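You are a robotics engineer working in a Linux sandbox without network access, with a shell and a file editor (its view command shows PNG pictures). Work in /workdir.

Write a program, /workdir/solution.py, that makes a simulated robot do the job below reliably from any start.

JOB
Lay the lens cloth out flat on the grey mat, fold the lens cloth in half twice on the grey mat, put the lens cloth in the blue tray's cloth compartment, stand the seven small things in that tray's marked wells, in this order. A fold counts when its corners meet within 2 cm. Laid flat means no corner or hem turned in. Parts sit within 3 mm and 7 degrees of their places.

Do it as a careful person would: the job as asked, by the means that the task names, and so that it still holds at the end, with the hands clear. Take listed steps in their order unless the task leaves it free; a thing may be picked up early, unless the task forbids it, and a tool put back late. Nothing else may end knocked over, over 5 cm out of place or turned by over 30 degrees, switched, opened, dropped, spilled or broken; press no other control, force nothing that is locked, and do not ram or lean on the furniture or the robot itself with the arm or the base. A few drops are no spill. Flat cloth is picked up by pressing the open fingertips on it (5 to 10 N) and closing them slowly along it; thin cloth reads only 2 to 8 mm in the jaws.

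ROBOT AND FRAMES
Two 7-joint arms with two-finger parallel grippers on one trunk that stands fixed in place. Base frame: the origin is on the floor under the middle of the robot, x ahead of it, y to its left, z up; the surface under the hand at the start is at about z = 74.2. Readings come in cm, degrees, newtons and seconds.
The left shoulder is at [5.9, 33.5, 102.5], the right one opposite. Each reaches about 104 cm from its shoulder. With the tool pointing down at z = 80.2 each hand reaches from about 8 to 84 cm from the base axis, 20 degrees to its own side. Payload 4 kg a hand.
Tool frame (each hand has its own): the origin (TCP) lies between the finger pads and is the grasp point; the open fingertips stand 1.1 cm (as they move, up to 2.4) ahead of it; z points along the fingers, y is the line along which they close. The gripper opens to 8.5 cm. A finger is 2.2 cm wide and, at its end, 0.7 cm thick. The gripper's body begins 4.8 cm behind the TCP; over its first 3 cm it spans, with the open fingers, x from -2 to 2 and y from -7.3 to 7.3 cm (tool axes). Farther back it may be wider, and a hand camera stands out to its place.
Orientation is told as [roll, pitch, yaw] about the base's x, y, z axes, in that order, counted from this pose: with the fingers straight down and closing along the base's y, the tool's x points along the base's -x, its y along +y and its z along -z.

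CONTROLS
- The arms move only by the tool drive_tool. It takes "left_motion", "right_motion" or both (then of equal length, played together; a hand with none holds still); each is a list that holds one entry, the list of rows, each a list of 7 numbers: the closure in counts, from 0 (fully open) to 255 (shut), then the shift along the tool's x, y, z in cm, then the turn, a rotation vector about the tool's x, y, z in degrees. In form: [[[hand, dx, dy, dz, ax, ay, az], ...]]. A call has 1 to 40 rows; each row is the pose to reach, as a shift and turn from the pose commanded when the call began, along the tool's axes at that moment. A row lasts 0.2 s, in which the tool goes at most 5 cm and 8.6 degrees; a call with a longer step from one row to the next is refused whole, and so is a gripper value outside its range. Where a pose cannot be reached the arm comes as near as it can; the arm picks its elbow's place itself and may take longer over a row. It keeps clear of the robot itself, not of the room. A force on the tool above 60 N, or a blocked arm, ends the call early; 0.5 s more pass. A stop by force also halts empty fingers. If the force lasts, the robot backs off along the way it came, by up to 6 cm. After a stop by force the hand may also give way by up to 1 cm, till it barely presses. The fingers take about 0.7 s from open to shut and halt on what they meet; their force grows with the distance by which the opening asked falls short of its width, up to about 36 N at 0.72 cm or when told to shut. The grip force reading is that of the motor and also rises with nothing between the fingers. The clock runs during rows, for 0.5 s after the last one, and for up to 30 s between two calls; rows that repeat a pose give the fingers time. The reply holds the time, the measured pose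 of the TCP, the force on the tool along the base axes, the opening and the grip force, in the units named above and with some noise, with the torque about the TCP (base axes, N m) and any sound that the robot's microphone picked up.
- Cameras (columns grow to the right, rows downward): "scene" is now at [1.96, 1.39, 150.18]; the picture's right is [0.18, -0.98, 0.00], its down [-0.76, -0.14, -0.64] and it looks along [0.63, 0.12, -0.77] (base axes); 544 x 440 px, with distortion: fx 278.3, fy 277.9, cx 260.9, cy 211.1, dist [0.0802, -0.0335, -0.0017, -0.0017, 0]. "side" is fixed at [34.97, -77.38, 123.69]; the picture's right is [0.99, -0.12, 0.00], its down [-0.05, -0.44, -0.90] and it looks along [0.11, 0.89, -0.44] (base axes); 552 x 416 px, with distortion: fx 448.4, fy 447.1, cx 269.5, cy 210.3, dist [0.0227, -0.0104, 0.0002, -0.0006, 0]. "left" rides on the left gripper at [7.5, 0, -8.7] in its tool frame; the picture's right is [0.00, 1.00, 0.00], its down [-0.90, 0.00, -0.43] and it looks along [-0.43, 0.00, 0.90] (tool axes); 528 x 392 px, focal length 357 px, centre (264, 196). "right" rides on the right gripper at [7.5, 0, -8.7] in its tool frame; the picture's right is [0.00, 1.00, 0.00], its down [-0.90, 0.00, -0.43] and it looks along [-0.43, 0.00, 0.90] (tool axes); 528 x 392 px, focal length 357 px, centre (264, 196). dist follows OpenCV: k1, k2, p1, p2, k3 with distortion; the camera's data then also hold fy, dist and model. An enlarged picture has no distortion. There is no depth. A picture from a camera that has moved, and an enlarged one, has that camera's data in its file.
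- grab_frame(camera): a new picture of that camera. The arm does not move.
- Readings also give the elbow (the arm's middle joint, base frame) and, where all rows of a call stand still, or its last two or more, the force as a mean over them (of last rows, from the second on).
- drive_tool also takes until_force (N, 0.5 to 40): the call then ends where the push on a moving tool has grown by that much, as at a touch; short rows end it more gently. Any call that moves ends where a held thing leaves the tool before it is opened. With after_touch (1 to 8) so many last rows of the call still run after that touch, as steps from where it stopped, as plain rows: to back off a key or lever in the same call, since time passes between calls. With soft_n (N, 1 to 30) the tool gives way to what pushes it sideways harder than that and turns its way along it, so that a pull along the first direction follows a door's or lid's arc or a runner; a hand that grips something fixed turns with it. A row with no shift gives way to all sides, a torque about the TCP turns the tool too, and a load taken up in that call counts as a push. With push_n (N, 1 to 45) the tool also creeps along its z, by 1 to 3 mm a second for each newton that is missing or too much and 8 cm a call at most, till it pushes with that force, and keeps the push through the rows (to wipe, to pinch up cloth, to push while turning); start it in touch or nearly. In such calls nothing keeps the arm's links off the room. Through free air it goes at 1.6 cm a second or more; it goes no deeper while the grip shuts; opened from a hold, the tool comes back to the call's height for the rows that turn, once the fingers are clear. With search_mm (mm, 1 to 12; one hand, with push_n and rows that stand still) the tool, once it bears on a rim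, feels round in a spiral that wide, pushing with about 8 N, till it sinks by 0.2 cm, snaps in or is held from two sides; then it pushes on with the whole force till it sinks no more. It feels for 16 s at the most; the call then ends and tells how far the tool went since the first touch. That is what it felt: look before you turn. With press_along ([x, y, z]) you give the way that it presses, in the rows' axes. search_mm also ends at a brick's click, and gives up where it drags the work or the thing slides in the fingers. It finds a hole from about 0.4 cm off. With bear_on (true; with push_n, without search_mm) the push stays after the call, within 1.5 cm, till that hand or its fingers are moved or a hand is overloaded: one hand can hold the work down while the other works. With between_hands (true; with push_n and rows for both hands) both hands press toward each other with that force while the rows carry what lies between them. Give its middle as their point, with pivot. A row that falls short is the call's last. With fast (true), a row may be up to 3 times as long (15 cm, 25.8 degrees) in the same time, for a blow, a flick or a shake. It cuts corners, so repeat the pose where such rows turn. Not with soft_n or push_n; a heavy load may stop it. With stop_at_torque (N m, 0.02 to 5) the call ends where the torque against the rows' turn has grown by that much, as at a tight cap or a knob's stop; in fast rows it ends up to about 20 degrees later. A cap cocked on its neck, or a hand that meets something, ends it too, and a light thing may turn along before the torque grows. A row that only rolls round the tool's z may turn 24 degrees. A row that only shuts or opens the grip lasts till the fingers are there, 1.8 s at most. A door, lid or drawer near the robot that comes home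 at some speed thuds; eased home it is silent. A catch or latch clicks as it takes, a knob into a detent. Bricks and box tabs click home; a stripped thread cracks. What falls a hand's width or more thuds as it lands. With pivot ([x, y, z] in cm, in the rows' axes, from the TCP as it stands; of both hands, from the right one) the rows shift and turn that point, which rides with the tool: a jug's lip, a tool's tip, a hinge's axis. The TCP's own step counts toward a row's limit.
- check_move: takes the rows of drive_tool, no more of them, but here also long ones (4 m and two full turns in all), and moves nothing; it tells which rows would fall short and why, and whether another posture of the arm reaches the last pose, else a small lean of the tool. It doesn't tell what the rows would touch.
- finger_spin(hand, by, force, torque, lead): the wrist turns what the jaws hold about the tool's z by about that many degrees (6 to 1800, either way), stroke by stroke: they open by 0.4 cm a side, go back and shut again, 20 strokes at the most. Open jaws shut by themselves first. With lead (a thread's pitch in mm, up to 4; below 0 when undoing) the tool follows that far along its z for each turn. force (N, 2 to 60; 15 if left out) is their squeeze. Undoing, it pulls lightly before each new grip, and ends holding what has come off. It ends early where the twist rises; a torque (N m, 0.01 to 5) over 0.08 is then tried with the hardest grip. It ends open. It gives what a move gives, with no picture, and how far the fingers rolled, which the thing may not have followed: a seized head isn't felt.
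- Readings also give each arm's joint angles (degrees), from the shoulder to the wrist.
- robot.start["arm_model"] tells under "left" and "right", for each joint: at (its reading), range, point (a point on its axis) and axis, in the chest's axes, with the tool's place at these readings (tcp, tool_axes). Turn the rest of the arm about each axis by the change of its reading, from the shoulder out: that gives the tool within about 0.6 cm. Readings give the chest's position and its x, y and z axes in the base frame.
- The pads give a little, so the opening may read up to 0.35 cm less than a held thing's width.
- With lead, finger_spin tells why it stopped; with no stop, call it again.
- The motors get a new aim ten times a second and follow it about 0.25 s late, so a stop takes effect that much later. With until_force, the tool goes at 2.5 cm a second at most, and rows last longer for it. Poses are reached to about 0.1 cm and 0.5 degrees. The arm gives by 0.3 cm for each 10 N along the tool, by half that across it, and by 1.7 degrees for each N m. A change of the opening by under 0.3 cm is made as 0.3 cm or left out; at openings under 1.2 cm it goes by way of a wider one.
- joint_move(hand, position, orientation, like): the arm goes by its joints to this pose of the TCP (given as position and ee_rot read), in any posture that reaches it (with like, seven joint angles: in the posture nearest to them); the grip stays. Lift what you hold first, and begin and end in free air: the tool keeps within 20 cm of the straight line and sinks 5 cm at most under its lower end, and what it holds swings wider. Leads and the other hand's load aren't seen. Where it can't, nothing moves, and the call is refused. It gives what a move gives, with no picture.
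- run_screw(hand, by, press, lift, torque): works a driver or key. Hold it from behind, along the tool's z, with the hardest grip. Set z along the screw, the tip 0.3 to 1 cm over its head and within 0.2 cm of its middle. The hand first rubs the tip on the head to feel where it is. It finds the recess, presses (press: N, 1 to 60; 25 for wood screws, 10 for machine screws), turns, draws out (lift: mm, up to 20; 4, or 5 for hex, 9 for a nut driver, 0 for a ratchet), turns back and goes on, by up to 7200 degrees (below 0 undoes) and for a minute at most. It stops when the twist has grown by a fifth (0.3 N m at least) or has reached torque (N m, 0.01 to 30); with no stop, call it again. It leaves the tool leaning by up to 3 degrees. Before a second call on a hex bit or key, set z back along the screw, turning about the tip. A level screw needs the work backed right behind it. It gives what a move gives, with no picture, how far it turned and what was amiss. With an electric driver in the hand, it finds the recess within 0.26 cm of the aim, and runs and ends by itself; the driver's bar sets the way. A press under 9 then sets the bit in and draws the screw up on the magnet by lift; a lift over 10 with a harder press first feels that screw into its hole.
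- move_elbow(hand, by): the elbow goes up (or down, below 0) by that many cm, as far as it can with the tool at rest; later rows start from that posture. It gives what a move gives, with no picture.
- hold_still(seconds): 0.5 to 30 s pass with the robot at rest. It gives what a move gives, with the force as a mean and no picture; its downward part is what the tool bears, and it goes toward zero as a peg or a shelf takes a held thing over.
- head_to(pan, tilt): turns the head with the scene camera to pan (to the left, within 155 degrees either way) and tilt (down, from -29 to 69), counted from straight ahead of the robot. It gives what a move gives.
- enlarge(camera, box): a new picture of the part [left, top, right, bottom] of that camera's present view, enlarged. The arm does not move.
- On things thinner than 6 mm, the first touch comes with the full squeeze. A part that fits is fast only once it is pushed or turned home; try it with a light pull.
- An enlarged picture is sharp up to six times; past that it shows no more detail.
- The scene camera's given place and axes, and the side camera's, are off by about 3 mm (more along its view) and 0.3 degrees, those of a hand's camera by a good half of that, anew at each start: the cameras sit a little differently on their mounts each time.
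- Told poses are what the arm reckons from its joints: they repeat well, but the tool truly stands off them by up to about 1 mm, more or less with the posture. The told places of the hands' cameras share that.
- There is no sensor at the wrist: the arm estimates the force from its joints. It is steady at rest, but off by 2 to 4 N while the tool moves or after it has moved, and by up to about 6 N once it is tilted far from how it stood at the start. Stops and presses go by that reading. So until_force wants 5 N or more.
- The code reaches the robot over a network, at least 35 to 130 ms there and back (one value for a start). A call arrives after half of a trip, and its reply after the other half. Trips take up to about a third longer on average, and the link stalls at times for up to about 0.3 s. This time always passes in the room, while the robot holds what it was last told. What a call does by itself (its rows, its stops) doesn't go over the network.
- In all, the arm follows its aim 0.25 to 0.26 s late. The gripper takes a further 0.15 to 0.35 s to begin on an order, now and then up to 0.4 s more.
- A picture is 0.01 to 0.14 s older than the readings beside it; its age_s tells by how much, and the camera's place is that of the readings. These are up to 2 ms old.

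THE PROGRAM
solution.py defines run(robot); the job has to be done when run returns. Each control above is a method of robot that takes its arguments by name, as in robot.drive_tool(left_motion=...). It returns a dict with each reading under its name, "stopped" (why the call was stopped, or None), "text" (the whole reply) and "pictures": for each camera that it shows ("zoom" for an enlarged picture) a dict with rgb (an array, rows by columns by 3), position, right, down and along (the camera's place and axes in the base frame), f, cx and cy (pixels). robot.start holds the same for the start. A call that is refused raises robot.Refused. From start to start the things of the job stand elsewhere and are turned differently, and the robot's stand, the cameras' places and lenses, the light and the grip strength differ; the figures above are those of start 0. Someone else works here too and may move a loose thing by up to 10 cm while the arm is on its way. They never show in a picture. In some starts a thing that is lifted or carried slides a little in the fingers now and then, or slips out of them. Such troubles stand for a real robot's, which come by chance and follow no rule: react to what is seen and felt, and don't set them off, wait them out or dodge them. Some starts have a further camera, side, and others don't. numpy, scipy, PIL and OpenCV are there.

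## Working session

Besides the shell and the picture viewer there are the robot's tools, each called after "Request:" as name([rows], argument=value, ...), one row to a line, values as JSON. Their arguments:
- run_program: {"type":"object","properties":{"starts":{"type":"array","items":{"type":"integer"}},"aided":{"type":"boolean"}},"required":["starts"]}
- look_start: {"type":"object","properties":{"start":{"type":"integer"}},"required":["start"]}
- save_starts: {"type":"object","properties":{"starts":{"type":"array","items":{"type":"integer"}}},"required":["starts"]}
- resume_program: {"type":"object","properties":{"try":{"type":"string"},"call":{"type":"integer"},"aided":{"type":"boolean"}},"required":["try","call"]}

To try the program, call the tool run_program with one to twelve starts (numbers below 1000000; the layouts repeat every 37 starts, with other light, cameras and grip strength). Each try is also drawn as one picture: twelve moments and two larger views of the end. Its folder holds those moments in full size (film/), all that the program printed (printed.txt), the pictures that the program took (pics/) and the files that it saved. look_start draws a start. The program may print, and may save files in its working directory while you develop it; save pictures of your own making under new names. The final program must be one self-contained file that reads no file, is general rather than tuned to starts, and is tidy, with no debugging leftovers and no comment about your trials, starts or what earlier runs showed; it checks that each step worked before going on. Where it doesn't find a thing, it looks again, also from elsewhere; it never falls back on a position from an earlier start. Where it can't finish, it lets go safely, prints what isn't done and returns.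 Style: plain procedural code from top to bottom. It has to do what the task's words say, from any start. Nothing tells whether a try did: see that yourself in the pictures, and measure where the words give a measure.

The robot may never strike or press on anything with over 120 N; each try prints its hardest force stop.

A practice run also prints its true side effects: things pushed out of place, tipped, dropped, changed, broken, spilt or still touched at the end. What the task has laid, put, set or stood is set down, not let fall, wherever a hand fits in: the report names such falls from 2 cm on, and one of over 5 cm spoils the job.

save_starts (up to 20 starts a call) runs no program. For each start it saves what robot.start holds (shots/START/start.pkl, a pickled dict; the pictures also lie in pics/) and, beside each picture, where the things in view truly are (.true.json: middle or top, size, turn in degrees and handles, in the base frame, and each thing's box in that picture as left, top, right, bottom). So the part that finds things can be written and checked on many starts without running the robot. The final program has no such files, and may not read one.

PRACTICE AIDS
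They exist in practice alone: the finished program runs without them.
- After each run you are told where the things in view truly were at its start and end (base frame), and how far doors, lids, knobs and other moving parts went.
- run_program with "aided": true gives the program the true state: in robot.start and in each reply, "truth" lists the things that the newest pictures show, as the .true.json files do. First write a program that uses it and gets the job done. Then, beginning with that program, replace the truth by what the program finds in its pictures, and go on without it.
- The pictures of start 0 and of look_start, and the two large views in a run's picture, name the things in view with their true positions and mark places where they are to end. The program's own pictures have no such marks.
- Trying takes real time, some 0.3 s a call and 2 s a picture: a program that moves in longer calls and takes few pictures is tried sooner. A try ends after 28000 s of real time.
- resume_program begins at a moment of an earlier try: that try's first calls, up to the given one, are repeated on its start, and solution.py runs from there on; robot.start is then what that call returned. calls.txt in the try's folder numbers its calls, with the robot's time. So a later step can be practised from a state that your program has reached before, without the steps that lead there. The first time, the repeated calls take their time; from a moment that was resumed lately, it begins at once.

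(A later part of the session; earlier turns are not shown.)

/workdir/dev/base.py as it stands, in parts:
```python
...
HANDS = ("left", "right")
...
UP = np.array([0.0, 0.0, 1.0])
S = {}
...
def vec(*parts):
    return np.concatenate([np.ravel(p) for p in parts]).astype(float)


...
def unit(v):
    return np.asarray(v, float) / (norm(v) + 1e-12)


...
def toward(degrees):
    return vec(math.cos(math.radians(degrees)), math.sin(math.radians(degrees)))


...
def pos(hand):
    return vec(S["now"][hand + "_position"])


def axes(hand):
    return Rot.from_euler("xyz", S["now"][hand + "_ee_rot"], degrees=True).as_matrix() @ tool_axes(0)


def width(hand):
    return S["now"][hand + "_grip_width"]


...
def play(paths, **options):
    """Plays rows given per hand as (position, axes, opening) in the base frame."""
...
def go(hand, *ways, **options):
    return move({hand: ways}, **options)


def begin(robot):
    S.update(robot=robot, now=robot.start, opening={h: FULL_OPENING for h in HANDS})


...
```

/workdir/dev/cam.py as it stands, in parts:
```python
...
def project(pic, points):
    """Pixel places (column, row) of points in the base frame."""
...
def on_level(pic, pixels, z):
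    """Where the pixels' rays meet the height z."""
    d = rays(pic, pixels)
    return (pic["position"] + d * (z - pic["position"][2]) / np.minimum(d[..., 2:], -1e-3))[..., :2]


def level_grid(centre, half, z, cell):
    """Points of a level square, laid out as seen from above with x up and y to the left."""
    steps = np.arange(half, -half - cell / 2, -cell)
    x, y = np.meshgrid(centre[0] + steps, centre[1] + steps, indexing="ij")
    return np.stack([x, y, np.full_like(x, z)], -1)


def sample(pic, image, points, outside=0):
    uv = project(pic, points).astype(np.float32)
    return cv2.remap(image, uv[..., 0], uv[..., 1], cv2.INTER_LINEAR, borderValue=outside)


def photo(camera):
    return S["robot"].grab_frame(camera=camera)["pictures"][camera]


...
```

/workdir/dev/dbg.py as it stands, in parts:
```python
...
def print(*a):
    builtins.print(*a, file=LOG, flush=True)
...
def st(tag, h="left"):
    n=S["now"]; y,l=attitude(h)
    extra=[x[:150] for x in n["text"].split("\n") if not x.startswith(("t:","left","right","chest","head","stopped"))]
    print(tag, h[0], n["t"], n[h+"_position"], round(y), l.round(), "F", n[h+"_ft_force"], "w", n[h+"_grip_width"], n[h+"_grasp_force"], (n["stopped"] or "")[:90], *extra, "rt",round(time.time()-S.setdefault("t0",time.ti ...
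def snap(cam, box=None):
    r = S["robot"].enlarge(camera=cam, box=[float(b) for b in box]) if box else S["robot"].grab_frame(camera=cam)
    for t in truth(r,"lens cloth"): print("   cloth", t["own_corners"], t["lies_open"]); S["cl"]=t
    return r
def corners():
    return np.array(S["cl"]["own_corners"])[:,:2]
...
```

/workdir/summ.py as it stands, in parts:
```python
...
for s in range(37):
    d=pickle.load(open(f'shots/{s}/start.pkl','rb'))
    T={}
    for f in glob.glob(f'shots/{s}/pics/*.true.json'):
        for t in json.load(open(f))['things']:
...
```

View /tmp/a.png

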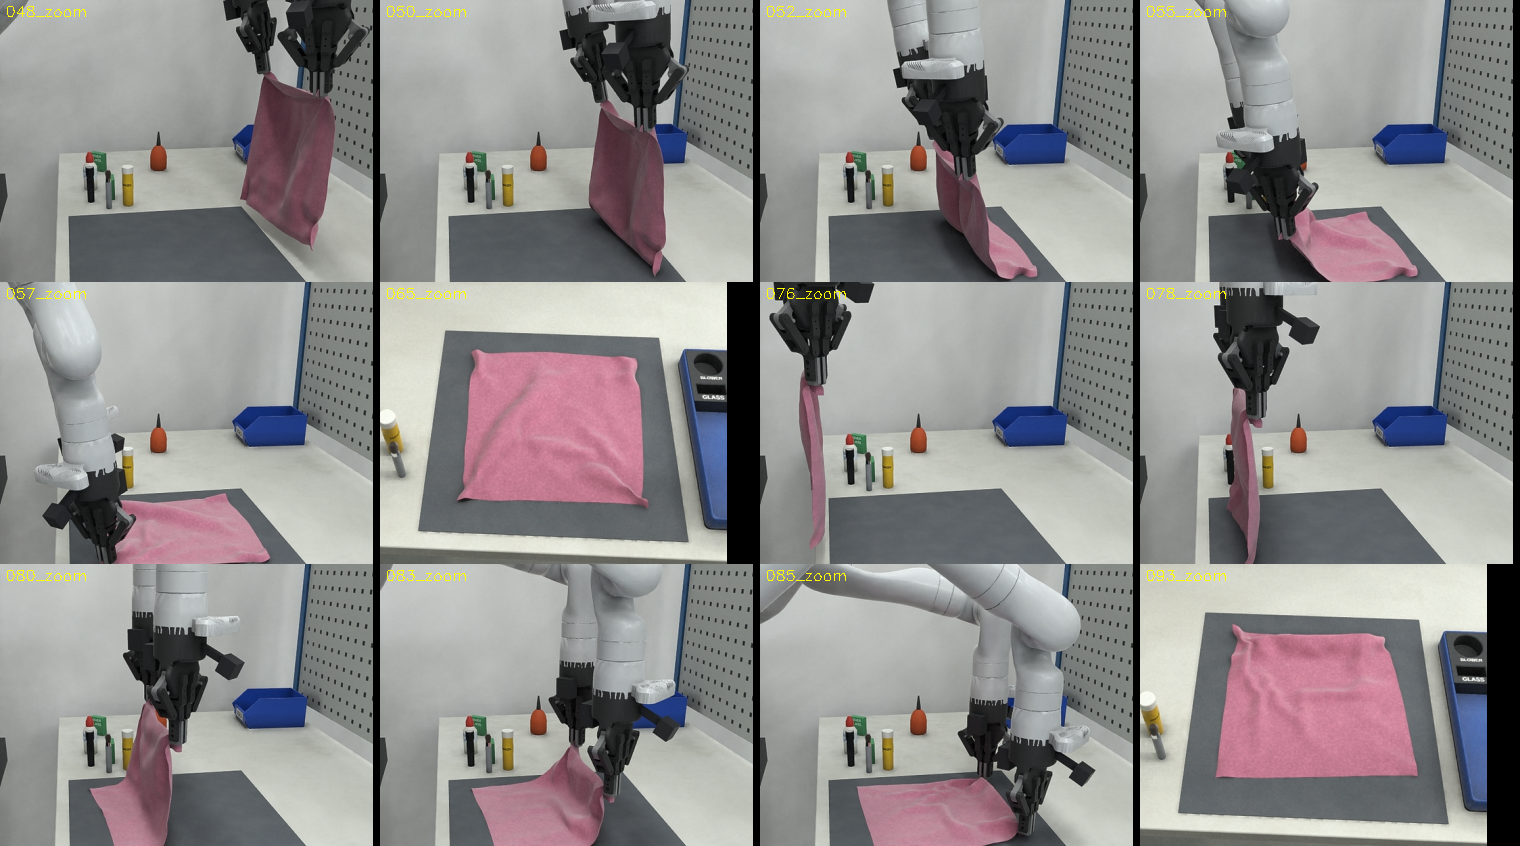

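```bash
cd /workdir; cat >> dev/base.py <<'E'


def tip_ahead(opening):
    """How far the fingertips stand ahead of the TCP."""
    return 2.4 - 5.7 * (0.9945 - math.sqrt(1 - (opening / 11.4 - 0.1045) ** 2))
E
cat > dev/e7.py <<'E'
def closeup(h, xy, yaw):
    go(h, dict(p=vec(pos(h)[:2],84)), dict(p=vec(xy+2.5*toward(yaw),84), yaw=yaw, lean=(0,0), opening=8.5))
    snap(h,[114,60,414,285])

def run(robot):
    begin(robot)
    S["opening"]={h:width(h) for h in HANDS}
    snap("scene"); m=vec(51.5,-5.5)
    cs=corners()
    # right far corner: sweep outward
    h="right"; c=cs[3]; d=unit(vec(-1,1)); yaw=-225
    closeup(h,c,yaw)
    a=c+8*d
    go(h, dict(p=vec(a,84),opening=2.5), dict(p=vec(a,77.3)))
    go(h, dict(p=vec(a,75)), step=0.5, until_force=5); st("touch",h)
    z=pos(h)[2]
    go(h, dict(p=vec(a,z+0.05)), dict(p=vec(c+4*d,z+0.05),step=1)); st("sweep",h); snap(h)
    go(h, dict(p=vec(c-1*d,z+0.05),step=1)); st("sweep",h); snap(h)
    closeup(h,corners()[3],yaw)
    go(h, dict(p=vec(45,-40,95)))
    # left far corner: spread
    h="left"; c=corners()[2]; d=unit(vec(-1,-1)); yaw=-135
    closeup(h,c,yaw)
    a=c+2.5*d
    for k in range(2):
        go(h, dict(p=vec(a,84),opening=0.0), dict(p=vec(a,77.6)))
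        go(h, dict(p=vec(a,75)), step=0.5, until_force=5); st("touch",h)
        z=pos(h)[2]; R=axes(h)
        play({h:[(vec(a,z-2.4+tip_ahead(g)),R,g) for g in (1.5,3,4.5,5.5,6.5)]}); st("spread",h); snap(h)
        closeup(h,c,yaw)
        a=c+1.5*d
    # sweep across the middle pleat toward the near hem
    a=vec(47,2); 
    go(h, dict(p=vec(a,84),opening=6,yaw=-180), dict(p=vec(a,77)))
    go(h, dict(p=vec(a,75)), step=0.5, until_force=5); st("touch",h)
    z=pos(h)[2]
    go(h, dict(p=vec(a+vec(-8,0),z),step=1)); st("sweep",h)
    go(h, dict(p=pos(h)+8*UP), dict(p=vec(40,35,100)))
    pic=photo("scene"); u,v=project(pic,vec(m,74)); snap("scene",[u-75,v-60,u+75,v+60])
E
cat dev/base.py dev/cam.py dev/dbg.py dev/e7.py > solution.py
```

```text
(no output)
```

Request:
resume_program(try="006_start27", call=23, aided=true)

```text
start 27: the program ran to its end; ended at 129 s after 32 calls; force stops 0; side effects: none; picture: runs/009_start27/film.png
truly, at the start (base frame, cm): lens cloth middle [64.8, 20.8, 76.1], its own corners [[60.7, 30.7, 74.1], [64.8, 21.4, 74.0], [73.8, 11.3, 74.1], [58.7, 16.5, 74.1]], 22% lying open; grey mat top [51.5, -5.5, 74.2], turned -90.0 degrees; blue tray's cloth compartment top [44.8, -37.5, 74.4], turned -90.0 degrees; air blower middle [56.9, 44.4, 79.2], turned 161.0 degrees; lens fluid bottle middle [38.1, 30.9, 78.6], turned 35.0 degrees; swab tube middle [45.8, 18.6, 78.5], turned 61.0 degrees; pen torch middle [37.7, 21.9, 78.1], turned -108.0 degrees; lens brush middle [41.4, 17.1, 78.4], turned -83.0 degrees; cover glass box middle [42.4, 24.3, 76.5], turned -92.0 degrees; cover glass box middle [40.8, 45.9, 76.5], turned 142.0 degrees; lens care tray middle [50.0, -37.5, 75.7], turned -90.0 degrees
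truly, at the end (base frame, cm): lens cloth middle [60.2, -11.1, 74.6], its own corners [[45.1, -24.4, 74.3], [49.1, 4.9, 74.3], [72.5, 1.6, 74.2], [68.2, -22.3, 74.2]], 78% lying open; grey mat top [51.5, -5.5, 74.2], turned -90.0 degrees; blue tray's cloth compartment top [44.8, -37.5, 74.4], turned -90.0 degrees; air blower middle [56.9, 44.4, 79.2], turned 161.0 degrees; lens fluid bottle middle [38.1, 30.9, 78.6], turned 35.0 degrees; swab tube middle [45.8, 18.6, 78.5], turned 61.0 degrees; pen torch middle [37.7, 21.9, 78.1], turned -108.0 degrees; lens brush middle [41.4, 17.1, 78.4], turned -83.0 degrees; cover glass box middle [42.4, 24.3, 76.5], turned -92.0 degrees; cover glass box middle [40.8, 45.9, 76.5], turned 142.0 degrees; lens care tray middle [50.0, -37.5, 75.7], turned -90.0 degrees
```

```bash
cd /workdir; d=$(ls -d runs/* | tail -1); echo $d; cat $d/log.txt | cut -c1-105; python3 dev/sheet.py last 'pics/*zoom.png,pics/*left.png,pics/*right.png' 5 310
```

```text
runs/009_start27
   cloth [[40.5, -21.3, 74.3], [42.3, 6.9, 74.3], [66.4, 8.2, 74.3], [65.0, -18.5, 74.3]] 0.77
   cloth [[40.5, -21.3, 74.3], [42.3, 6.9, 74.3], [66.4, 8.2, 74.3], [65.0, -18.5, 74.3]] 0.77
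touch r 93.0 [59.4, -12.73, 76.75] -225 [-0.  0.] F [-1.2, 0.7, 2.2] w 2.52 0.1 stopped in row 3 (right h
sweep r 94.5 [62.11, -15.76, 76.8] -225 [-0.  0.] F [-0.9, 1.6, 1.3] w 2.52 0.0  rt 5
   cloth [[41.7, -21.8, 74.3], [42.9, 6.7, 74.3], [68.2, 4.7, 74.3], [66.0, -19.7, 74.2]] 0.79
sweep r 96.1 [65.72, -19.19, 76.82] -225 [-0.  0.] F [-3.1, 0.8, 0.8] w 2.52 0.0  rt 12
   cloth [[45.1, -24.4, 74.3], [46.4, 4.3, 74.3], [69.1, 2.6, 74.3], [68.3, -22.3, 74.2]] 0.76
   cloth [[45.1, -24.4, 74.3], [46.4, 4.3, 74.3], [69.0, 2.5, 74.3], [68.2, -22.3, 74.2]] 0.79
   cloth [[45.1, -24.4, 74.3], [46.4, 4.3, 74.3], [69.0, 2.5, 74.3], [68.2, -22.3, 74.2]] 0.79
touch l 108.0 [67.27, 0.77, 76.72] -135 [0. 0.] F [-0.1, 0.2, 3.1] w 0.0 22.2 stopped in row 4 (left hand
spread l 110.9 [67.22, 0.78, 76.07] -135 [0. 0.] F [-0.3, -1.1, 2.6] w 6.56 0.2  rt 41
   cloth [[45.1, -24.4, 74.3], [46.7, 4.4, 74.3], [70.3, 2.4, 74.6], [68.2, -22.3, 74.2]] 0.8
   cloth [[45.1, -24.4, 74.3], [46.7, 4.4, 74.3], [70.1, 2.5, 74.3], [68.2, -22.3, 74.2]] 0.8
touch l 115.2 [67.94, 1.44, 76.69] -135 [ 0. -0.] F [0.8, -0.3, 1.8] w 0.0 21.5 stopped in row 4 (left ha
spread l 117.4 [67.96, 1.45, 76.06] -135 [ 0. -0.] F [-0.1, -0.1, 1.5] w 6.56 0.0  rt 61
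   cloth [[45.1, -24.4, 74.3], [49.1, 4.9, 74.3], [72.8, 1.1, 74.2], [68.2, -22.3, 74.2]] 0.78
   cloth [[45.1, -24.4, 74.3], [49.1, 4.9, 74.3], [72.5, 1.6, 74.2], [68.2, -22.3, 74.2]] 0.78
touch l 122.8 [47.02, 1.98, 76.12] -180 [-0. -0.] F [-0.6, -0.8, 1.2] w 6.04 0.1 stopped in row 4 (left h
sweep l 125.1 [39.0, 1.99, 76.09] -180 [-0. -0.] F [0.4, -0.2, -0.6] w 6.04 0.1  rt 77
   cloth [[45.1, -24.4, 74.3], [49.1, 4.9, 74.3], [72.5, 1.6, 74.2], [68.2, -22.3, 74.2]] 0.78
/workdir/runs/009_start27 10
```

View /tmp/a.png

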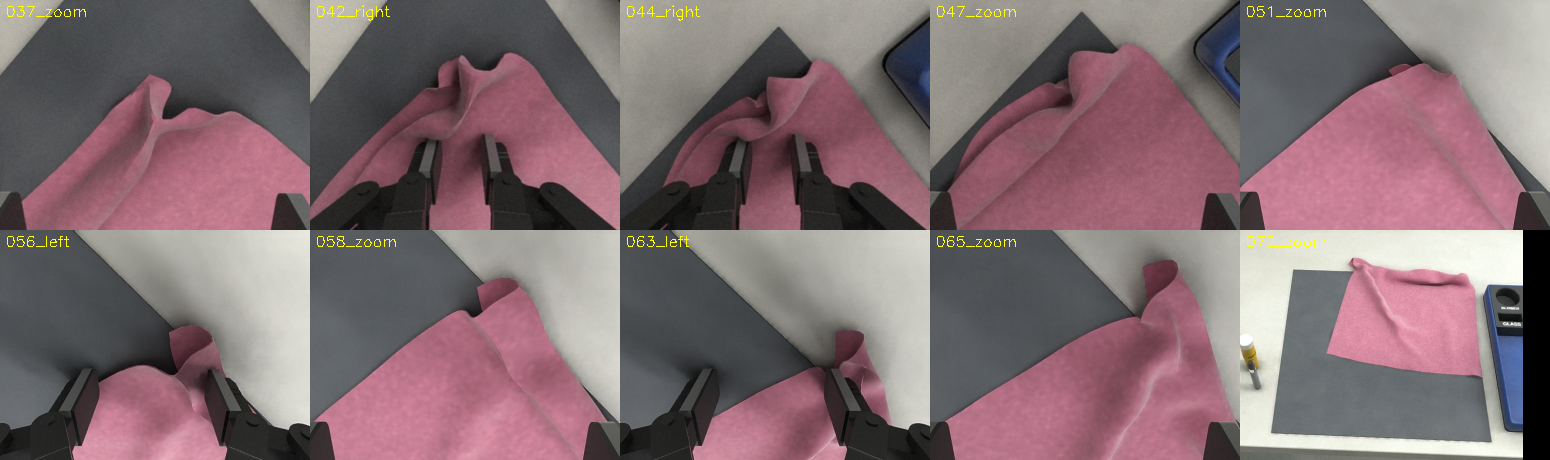

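```bash
cd /workdir; cat dev/base.py dev/cam.py > dev/lib.py; cat > /tmp/v.py <<'E'
import sys,pickle,json,glob; sys.path.insert(0,'/workdir/dev')
from lib import *
from PIL import Image
ims=[]
for s in range(37):
    d=pickle.load(open(f'shots/{s}/start.pkl','rb')); pic=d['pictures']['left']
    T=[t for f in glob.glob(f'shots/{s}/pics/*.true.json') for t in json.load(open(f))['things'] if t['name']=='lens cloth'][0]
    uv=project(pic,np.array(T['own_corners']))
    if uv.min()<0 or uv[:,0].max()>528 or uv[:,1].max()>262: continue
    G=level_grid(T['centre'],16,74.2,0.1); im=sample(pic,pic['rgb'],G)[50:270].copy()
    for i,c in enumerate(T['own_corners']):
        q=on_level(pic,project(pic,np.array(c)),74.2)
        p=(int((T['centre'][1]+16-q[1])*10),int((T['centre'][0]+16-q[0])*10)-50)
        cv2.circle(im,p,4,(0,255,0) if c[2]<74.6 else (0,0,255),1); cv2.putText(im,str(i),(p[0]+4,p[1]),0,0.4,(0,0,0),1)
    cv2.putText(im,str(s),(3,15),0,0.5,(255,0,0),1); ims.append(im)
print(len(ims)); ims=ims[:15]
while len(ims)%5: ims.append(ims[0]*0)
Image.fromarray(np.vstack([np.hstack(ims[i:i+5]) for i in range(0,len(ims),5)])).save('/tmp/a.png')
E
python3 /tmp/v.py
```

```text
16
```

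View /tmp/a.png

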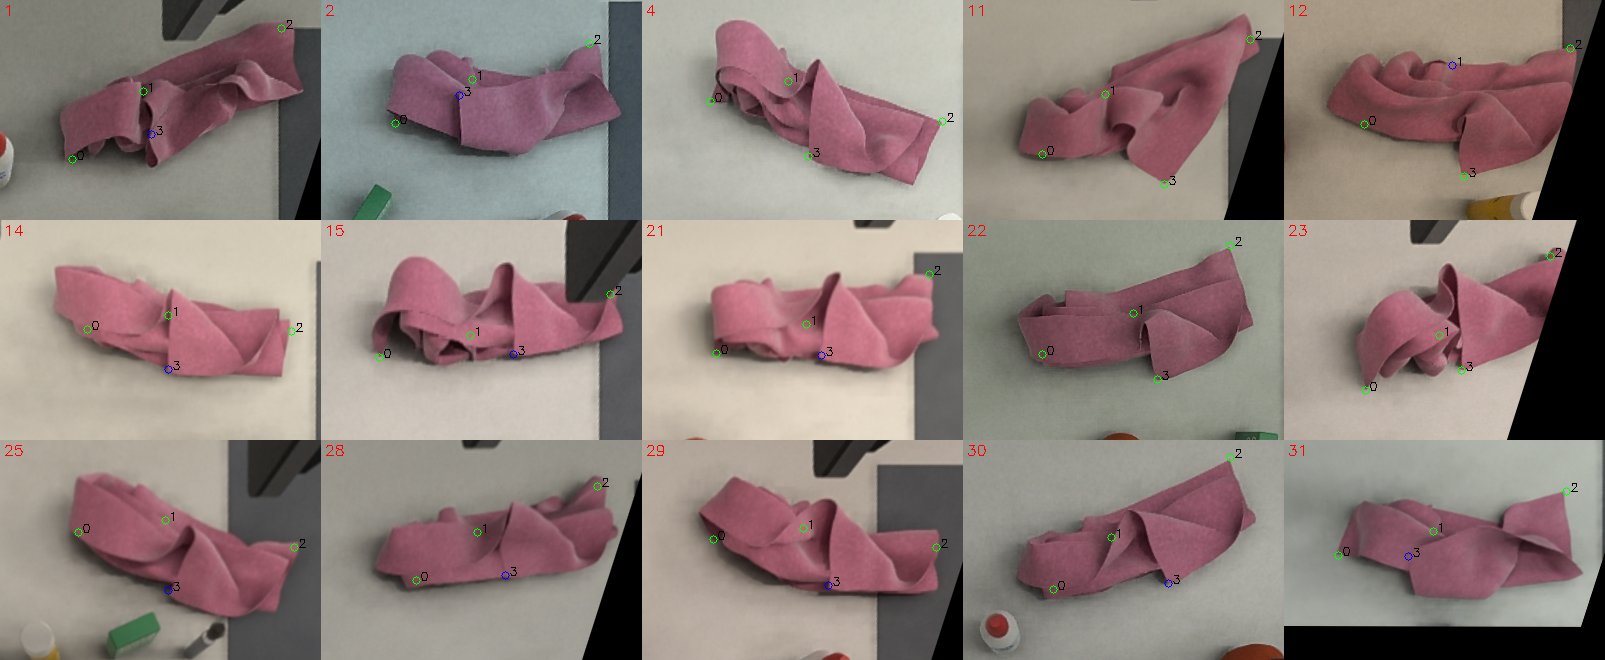

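```bash
cd /workdir; ls; ls dev runs; cat dev/base.py
```

```text
dev
pics
runs
shots
solution.py
start0
summ.py
dev:
base.py
cam.py
dbg.py
e1.py
e2.py
e3.py
e4.py
e5.py
e6.py
e7.py
lib.py
sheet.py

runs:
003_start0
004_start0
005_start1
005_start3
006_start1
006_start11
006_start16
006_start27
006_start3
006_start4
007_start27
008_start27
009_start27
import math

import cv2
import numpy as np
from scipy import ndimage, optimize
from scipy.spatial.transform import Rotation as Rot

HANDS = ("left", "right")
OTHER = {"left": "right", "right": "left"}
SHOULDER = {"left": np.array([6.0, 33.0, 102.5]), "right": np.array([6.0, -33.0, 102.5])}
WRIST_TO_TCP = 30.95
ARM_SPAN = 71.0
FULL_OPENING = 8.53
UP = np.array([0.0, 0.0, 1.0])
S = {}


# ---------------------------------------------------------------- geometry

def vec(*parts):
    return np.concatenate([np.ravel(p) for p in parts]).astype(float)


def norm(v):
    return float(np.linalg.norm(v))


def unit(v):
    return np.asarray(v, float) / (norm(v) + 1e-12)


def heading(v):
    return math.degrees(math.atan2(v[1], v[0]))


def toward(degrees):
    return vec(math.cos(math.radians(degrees)), math.sin(math.radians(degrees)))


def left_of(v):
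    return vec(-v[1], v[0])


def wrap(degrees, period=360.0):
    return (degrees + period / 2) % period - period / 2


def tool_axes(yaw, lean=(0.0, 0.0)):
    """Tool axes for a yaw and a lean (a level vector in degrees: where the fingers point)."""
    tilt = Rot.from_rotvec([lean[1], -lean[0], 0.0], degrees=True)
    return (tilt * Rot.from_euler("z", yaw, degrees=True)).as_matrix() @ np.diag([-1.0, 1.0, -1.0])


def angle_between(a, b):
    return math.degrees(math.acos(np.clip((np.trace(a.T @ b) - 1) / 2, -1, 1)))


# ---------------------------------------------------------------- arms

def note(reply):
    S["now"] = reply
    return reply


def pos(hand):
    return vec(S["now"][hand + "_position"])


def axes(hand):
    return Rot.from_euler("xyz", S["now"][hand + "_ee_rot"], degrees=True).as_matrix() @ tool_axes(0)


def width(hand):
    return S["now"][hand + "_grip_width"]


def bearing(hand, p):
    return heading(p[:2] - SHOULDER[hand][:2])


def attitude(hand):
    """Present yaw (unwound as the wrist joint stands) and lean."""
    R = axes(hand)
    lean = unit(R[:2, 2]) * math.degrees(math.acos(np.clip(-R[2, 2], -1, 1)))
    yaw = heading(-(tool_axes(0) @ tool_axes(0, lean).T @ R)[:, 0])
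    wrist = S["now"][hand + "_joint angles"][6]
    expected = bearing(hand, pos(hand)) - 180 + (wrist if hand == "right" else -wrist)
    return expected + wrap(yaw - expected), lean


def wrist_yaw(hand, p, yaw):
    """The same yaw, unwound into the wrist's range at p."""
    middle = bearing(hand, p) - 180
    return middle + wrap(yaw - middle)


def lean_to_reach(hand, p, lean=(0.0, 0.0)):
    """The lean, with as much more of it away from the shoulder as the arm needs to get to p."""
    out = toward(bearing(hand, p))

    def excess(more):
        total = vec(lean) + more * out
        a = math.radians(norm(total))
        return norm(p - WRIST_TO_TCP * vec(math.sin(a) * unit(total), -math.cos(a)) - SHOULDER[hand]) - ARM_SPAN

    if excess(0) <= 0:
        return vec(lean)
    most = max(80 - norm(lean), 1.0)
    return vec(lean) + out * (most if excess(most) > 0 else optimize.brentq(excess, 0, most, xtol=0.01))


def counts(opening):
    return float(np.clip(255 * (1 - opening / FULL_OPENING), 0, 255))


def play(paths, **options):
    """Plays rows given per hand as (position, axes, opening) in the base frame."""
    for first in range(0, len(next(iter(paths.values()))), 40):
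        motions = {}
        for hand, path in paths.items():
            p0, R0 = pos(hand), axes(hand)
            motions[hand + "_motion"] = [[
                [counts(g), *vec(R0.T @ (p - p0), Rot.from_matrix(R0.T @ R).as_rotvec(degrees=True)).tolist()]
                for p, R, g in path[first:first + 40]]]
            S["opening"][hand] = path[first:first + 40][-1][2]
        reply = note(S["robot"].drive_tool(**motions, **options))
        if reply["stopped"]:
            break
    return reply


def move(routes, step=4.5, turn=7.8, rest=0, **options):
    """Moves hands together through waypoints: dicts with any of p, yaw, lean, opening, step."""
    at = {h: dict(zip(("yaw", "lean"), attitude(h)), p=pos(h), opening=S["opening"][h]) for h in routes}
    paths = {h: [] for h in routes}

    def between(h, a, b, t):
        p = a["p"] + t * (b["p"] - a["p"])
        lean = lean_to_reach(h, p, a["lean"] + t * (b["lean"] - a["lean"]))
        return p, tool_axes(a["yaw"] + t * (b["yaw"] - a["yaw"]), lean), b["opening"]

    for ways in zip(*routes.values()):
        to = {h: {**at[h], "step": step, **way} for h, way in zip(routes, ways)}
        ts = np.linspace(0, 1, 41)
        effort = np.zeros(40)
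        for h in routes:
            to[h]["p"], to[h]["lean"] = vec(to[h]["p"]), vec(to[h]["lean"])
            poses = [between(h, at[h], to[h], t) for t in ts]
            effort = np.maximum(effort, [max(norm(b[0] - a[0]) / to[h]["step"], angle_between(a[1], b[1]) / turn, 1e-6)
                                         for a, b in zip(poses, poses[1:])])
        done = vec(0, np.cumsum(effort))
        for t in np.interp(np.linspace(0, done[-1], math.ceil(done[-1]) + 1)[1:], done, ts):
            for h in routes:
                paths[h].append(between(h, at[h], to[h], t))
        at = to
    return play({h: path + [path[-1]] * rest for h, path in paths.items()}, **options)


def go(hand, *ways, **options):
    return move({hand: ways}, **options)


def begin(robot):
    S.update(robot=robot, now=robot.start, opening={h: FULL_OPENING for h in HANDS})


def settle_posture(hand, p, yaw):
    """Goes by the joints to an upright, elbow-up posture."""
    side = 1 if hand == "right" else -1
    b = bearing(hand, p)
    like = [side * b, 20, 0, 85, 0, 75, side * wrap(yaw - b + 180)]
    note(S["robot"].joint_move(hand=hand, position=p.tolist(), orientation=[0, 0, wrap(yaw)], like=like))


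def tip_ahead(opening):
    """How far the fingertips stand ahead of the TCP."""
    return 2.4 - 5.7 * (0.9945 - math.sqrt(1 - (opening / 11.4 - 0.1045) ** 2))
```

```bash
cd /workdir; cat dev/cam.py dev/dbg.py dev/e6.py dev/sheet.py; ls shots/0 shots/0/pics; cat shots/0/pics/*scene*.true.json | head -c 5000
```

```text
# ---------------------------------------------------------------- cameras

def lens(pic):
    K = np.array([[pic["f"], 0, pic["cx"]], [0, pic.get("fy", pic["f"]), pic["cy"]], [0, 0, 1.0]])
    return K, np.asarray(pic.get("dist", np.zeros(5)), float)


def frame_of(pic):
    return np.array([pic["right"], pic["down"], pic["along"]], float)


def project(pic, points):
    """Pixel places (column, row) of points in the base frame."""
    q = (np.asarray(points, float) - pic["position"]) @ frame_of(pic).T
    depth = np.maximum(q[..., 2], 1e-3)
    x, y = q[..., 0] / depth, q[..., 1] / depth
    K, (k1, k2, p1, p2, k3) = lens(pic)
    r2 = np.minimum(x * x + y * y, 2.0)
    radial = 1 + r2 * (k1 + r2 * (k2 + r2 * k3))
    x, y = x * radial + 2 * p1 * x * y + p2 * (r2 + 2 * x * x), y * radial + p1 * (r2 + 2 * y * y) + 2 * p2 * x * y
    return np.stack([K[0, 0] * x + K[0, 2] - 0.5, K[1, 1] * y + K[1, 2] - 0.5], -1)


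def rays(pic, pixels):
    pixels = np.asarray(pixels, float)
    flat = cv2.undistortPoints(pixels.reshape(-1, 1, 2) + 0.5, *lens(pic)).reshape(-1, 2)
    d = np.c_[flat, np.ones(len(flat))] @ frame_of(pic)
    return (d / np.linalg.norm(d, axis=1, keepdims=True)).reshape(pixels.shape[:-1] + (3,))


def on_level(pic, pixels, z):
    """Where the pixels' rays meet the height z."""
    d = rays(pic, pixels)
    return (pic["position"] + d * (z - pic["position"][2]) / np.minimum(d[..., 2:], -1e-3))[..., :2]


def level_grid(centre, half, z, cell):
    """Points of a level square, laid out as seen from above with x up and y to the left."""
    steps = np.arange(half, -half - cell / 2, -cell)
    x, y = np.meshgrid(centre[0] + steps, centre[1] + steps, indexing="ij")
    return np.stack([x, y, np.full_like(x, z)], -1)


def sample(pic, image, points, outside=0):
    uv = project(pic, points).astype(np.float32)
    return cv2.remap(image, uv[..., 0], uv[..., 1], cv2.INTER_LINEAR, borderValue=outside)


def photo(camera):
    return S["robot"].grab_frame(camera=camera)["pictures"][camera]


def zoom(camera, box):
    return S["robot"].enlarge(camera=camera, box=[float(b) for b in box])["pictures"]["zoom"]


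def pinkness(rgb):
    r, g, b = np.moveaxis(cv2.GaussianBlur(rgb.astype(np.float32), (0, 0), 0.8), -1, 0)
    return np.minimum((r - g) / (r + 12) / 0.44, (b - g) / (r + 12) / 0.08)


def cloth_mask(rgb):
    return cv2.morphologyEx((pinkness(rgb) > 0.5).astype(np.uint8), cv2.MORPH_OPEN, np.ones((2, 2), np.uint8))

import pickle, time, builtins
LOG=open("log.txt","w")
def print(*a):
    builtins.print(*a, file=LOG, flush=True)
def dump(name, obj):
    pickle.dump(obj, open(name + ".pkl", "wb"))
def truth(reply, name):
    return [t for t in reply.get("truth", []) if t["name"] == name]
def st(tag, h="left"):
    n=S["now"]; y,l=attitude(h)
    extra=[x[:150] for x in n["text"].split("\n") if not x.startswith(("t:","left","right","chest","head","stopped"))]
    print(tag, h[0], n["t"], n[h+"_position"], round(y), l.round(), "F", n[h+"_ft_force"], "w", n[h+"_grip_width"], n[h+"_grasp_force"], (n["stopped"] or "")[:90], *extra, "rt",round(time.time()-S.setdefault("t0",time.time())))
def snap(cam, box=None):
    r = S["robot"].enlarge(camera=cam, box=[float(b) for b in box]) if box else S["robot"].grab_frame(camera=cam)
    for t in truth(r,"lens cloth"): print("   cloth", t["own_corners"], t["lies_open"]); S["cl"]=t
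    return r
def corners():
    return np.array(S["cl"]["own_corners"])[:,:2]
def grip_yaw(h, xy, closing, around=None):
    pref = bearing(h,vec(xy,0)) + (-100 if h=="left" else -260) if around is None else around
    return pref + wrap(heading(closing)-90-pref,180)
def wait(s):
    return note(S["robot"].hold_still(seconds=s))
SD={"left":1,"right":-1}
def pinch(spots, opening=4.5, z=74.2):
    move({h:[dict(p=vec(xy,86), yaw=yaw, lean=(0,0), opening=opening), dict(p=vec(xy,z+3.1))] for h,(xy,yaw) in spots.items()})
    for h,(xy,yaw) in spots.items():
        go(h, dict(p=vec(xy,75)), step=0.5, until_force=6); st("touch",h)
        P,R=pos(h),axes(h)
        play({h:[(P,R,0)]}, push_n=8); st("pinch",h)

def release(h, push=5, opening=7):
    P,R=pos(h),axes(h)
    go(h, dict(p=vec(P[:2],75)), step=0.5, until_force=5); st("touch",h)
    P,R=pos(h),axes(h)
    if push: play({h:[(P,R,opening)]}, push_n=push)
    else: play({h:[(P,R,opening)]})
    st("open",h)

def look(c):
    move({"left":[dict(p=pos("left")+8*UP),dict(p=vec(40,35,100),lean=(0,0))],"right":[dict(p=pos("right")+8*UP),dict(p=vec(40,-42,100),lean=(0,0))]})
    pic=photo("scene")
    u,v=project(pic,vec(c,74))
    snap("scene",[u-75,v-60,u+75,v+60])

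def run(robot):
    begin(robot)
    S["opening"]={h:width(h) for h in HANDS}
    snap("scene"); m=vec(51.5,-5.5)
    for way,push in ((-1,5),(1,0)):
        cs=corners(); ctr=cs.mean(0); o=np.argsort(-way*cs[:,0]); pair=sorted(o[:2],key=lambda k:-cs[k][1])
        spots={}
        for h,k in zip(HANDS,pair):
            d=unit(vec(-way,-SD[h])); spots[h]=(cs[k]+2.2*d,grip_yaw(h,cs[k],left_of(d)))
        pinch(spots)
        move({h:[dict(p=pos(h)+2*UP,step=1.5), dict(p=vec(m+vec(-way*14,SD[h]*11.5),108),step=3)] for h in HANDS}); st("hang"); st("hang","right")
        move({h:[dict(p=pos(h)+vec(0,SD[h]*3,0),step=0.4)] for h in HANDS},until_force=5); st("stretch");st("stretch","right")
        half=(pos("left")[1]-pos("right")[1])/2-0.2; print("half",half)
        P=lambda h,x,z: vec(m+vec(way*x,SD[h]*half),z)
        move({h:[dict(p=P(h,-19,106),step=2)] for h in HANDS},rest=3); snap("side",[130,20,460,268])
        for x,z in ((-11,101),(-2,94),(7,85),(13.2,77.6)):
            move({h:[dict(p=P(h,x,z),step=2)] for h in HANDS}); snap("side",[130,20,460,268])
        for h in HANDS: release(h,push)
        look(m)
import sys,glob,os,numpy as np,cv2
from PIL import Image
def sheet(files,out,cols=3,w=528):
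    h=int(w*392/528); ims=[]
    for f in files:
        im=np.array(Image.open(f).convert('RGB')); s=min(w/im.shape[1],h/im.shape[0])
        im=cv2.resize(im,None,fx=s,fy=s,interpolation=cv2.INTER_AREA); o=np.zeros((h,w,3),np.uint8); o[:im.shape[0],:im.shape[1]]=im[:h,:w]
        cv2.putText(o,os.path.basename(f)[:-4],(5,16),0,0.5,(255,255,0),1); ims.append(o)
    while len(ims)%cols: ims.append(np.zeros((h,w,3),np.uint8))
    Image.fromarray(np.vstack([np.hstack(ims[i:i+cols]) for i in range(0,len(ims),cols)])).save(out)
if __name__=='__main__':
    run=sys.argv[1]
    if run=='last': run=sorted(glob.glob('/workdir/runs/*'))[-1]
    elif not os.path.isdir(run): run=sorted(glob.glob(f'/workdir/runs/{run}*'))[-1]
    pat=sys.argv[2] if len(sys.argv)>2 else 'pics/*.png'
    fs=sorted(sum([glob.glob(run+'/'+p) for p in pat.split(',')],[]),key=os.path.basename)
    fs=[f for f in fs if not os.path.basename(f).startswith('000_')]
    cols=int(sys.argv[3]) if len(sys.argv)>3 else 3; w=int(sys.argv[4]) if len(sys.argv)>4 else 440
    if len(sys.argv)>5: fs=eval('fs['+sys.argv[5]+']')
    print(run,len(fs)); sheet(fs,'/tmp/a.png',cols,w)
shots/0:
pics
start.pkl

shots/0/pics:
000_left.json
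000_left.png
000_left.true.json
000_right.json
000_right.png
000_right.true.json
000_scene.json
000_scene.png
000_scene.true.json
000_side.json
000_side.png
000_side.true.json
{"time_s": 0.0, "things": [{"name": "lens cloth", "centre": [63.8, 38.0, 76.0], "corners": [[73.3, 27.6, 74.4], [61.4, 47.3, 74.2], [57.3, 46.6, 74.1], [70.0, 25.7, 74.8]], "top_z": 80.7, "own_corners": [[57.3, 46.6, 74.1], [63.3, 41.2, 74.1], [70.9, 26.2, 74.2], [58.8, 32.6, 74.1]], "lies_open": 0.21, "box": [162, 184, 229, 215]}, {"name": "grey mat", "top": [51.5, 9.5, 74.2], "size": [38.0, 38.0], "yaw": -90.0}, {"name": "blue tray's cloth compartment", "top": [44.8, -22.5, 74.4], "size": [19.8, 19.4], "yaw": -90.0}, {"name": "air blower", "centre": [45.8, 51.6, 79.2], "size": [4.5, 4.5, 10.4], "yaw": 19.0, "tilt": 0, "foot_top_z": [74.0, 84.4], "box": [120, 218, 140, 243]}, {"name": "lens fluid bottle", "centre": [48.0, 37.0, 78.6], "size": [3.3, 3.3, 9.2], "yaw": 124.0, "tilt": 0, "foot_top_z": [74.0, 83.2], "box": [169, 221, 184, 243]}, {"name": "swab tube", "centre": [37.9, 32.6, 78.5], "size": [2.6, 2.6, 9.0], "yaw": -2.0, "tilt": 0, "foot_top_z": [74.0, 83.0], "box": [168, 249, 185, 272]}, {"name": "pen torch", "centre": [35.8, 38.6, 78.1], "size": [2.0, 2.0, 8.2], "yaw": -118.0, "tilt": 0, "foot_top_z": [74.0, 82.2], "box": [146, 254, 162, 274]}, {"name": "lens brush", "centre": [45.4, 31.4, 78.4], "size": [1.4, 1.4, 8.8], "yaw": -97.0, "tilt": 0, "foot_top_z": [74.0, 82.8], "box": [185, 231, 195, 249]}, {"name": "cover glass box", "centre": [40.7, 44.9, 76.5], "size": [4.4, 1.8, 5.0], "yaw": 140.0, "tilt": 0, "foot_top_z": [74.0, 79.0], "box": [132, 240, 153, 260]}, {"name": "cover glass box", "centre": [37.7, 51.7, 76.5], "size": [4.4, 1.8, 5.0], "yaw": 155.0, "tilt": 0, "foot_top_z": [74.0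, 79.0], "box": [105, 245, 127, 266]}, {"name": "lens care tray", "centre": [50.0, -22.5, 75.7], "size": [20.8, 30.8, 3.4], "yaw": -90.0, "tilt": 0, "foot_top_z": [74.0, 77.4], "box": [330, 213, 416, 319]}]}
```

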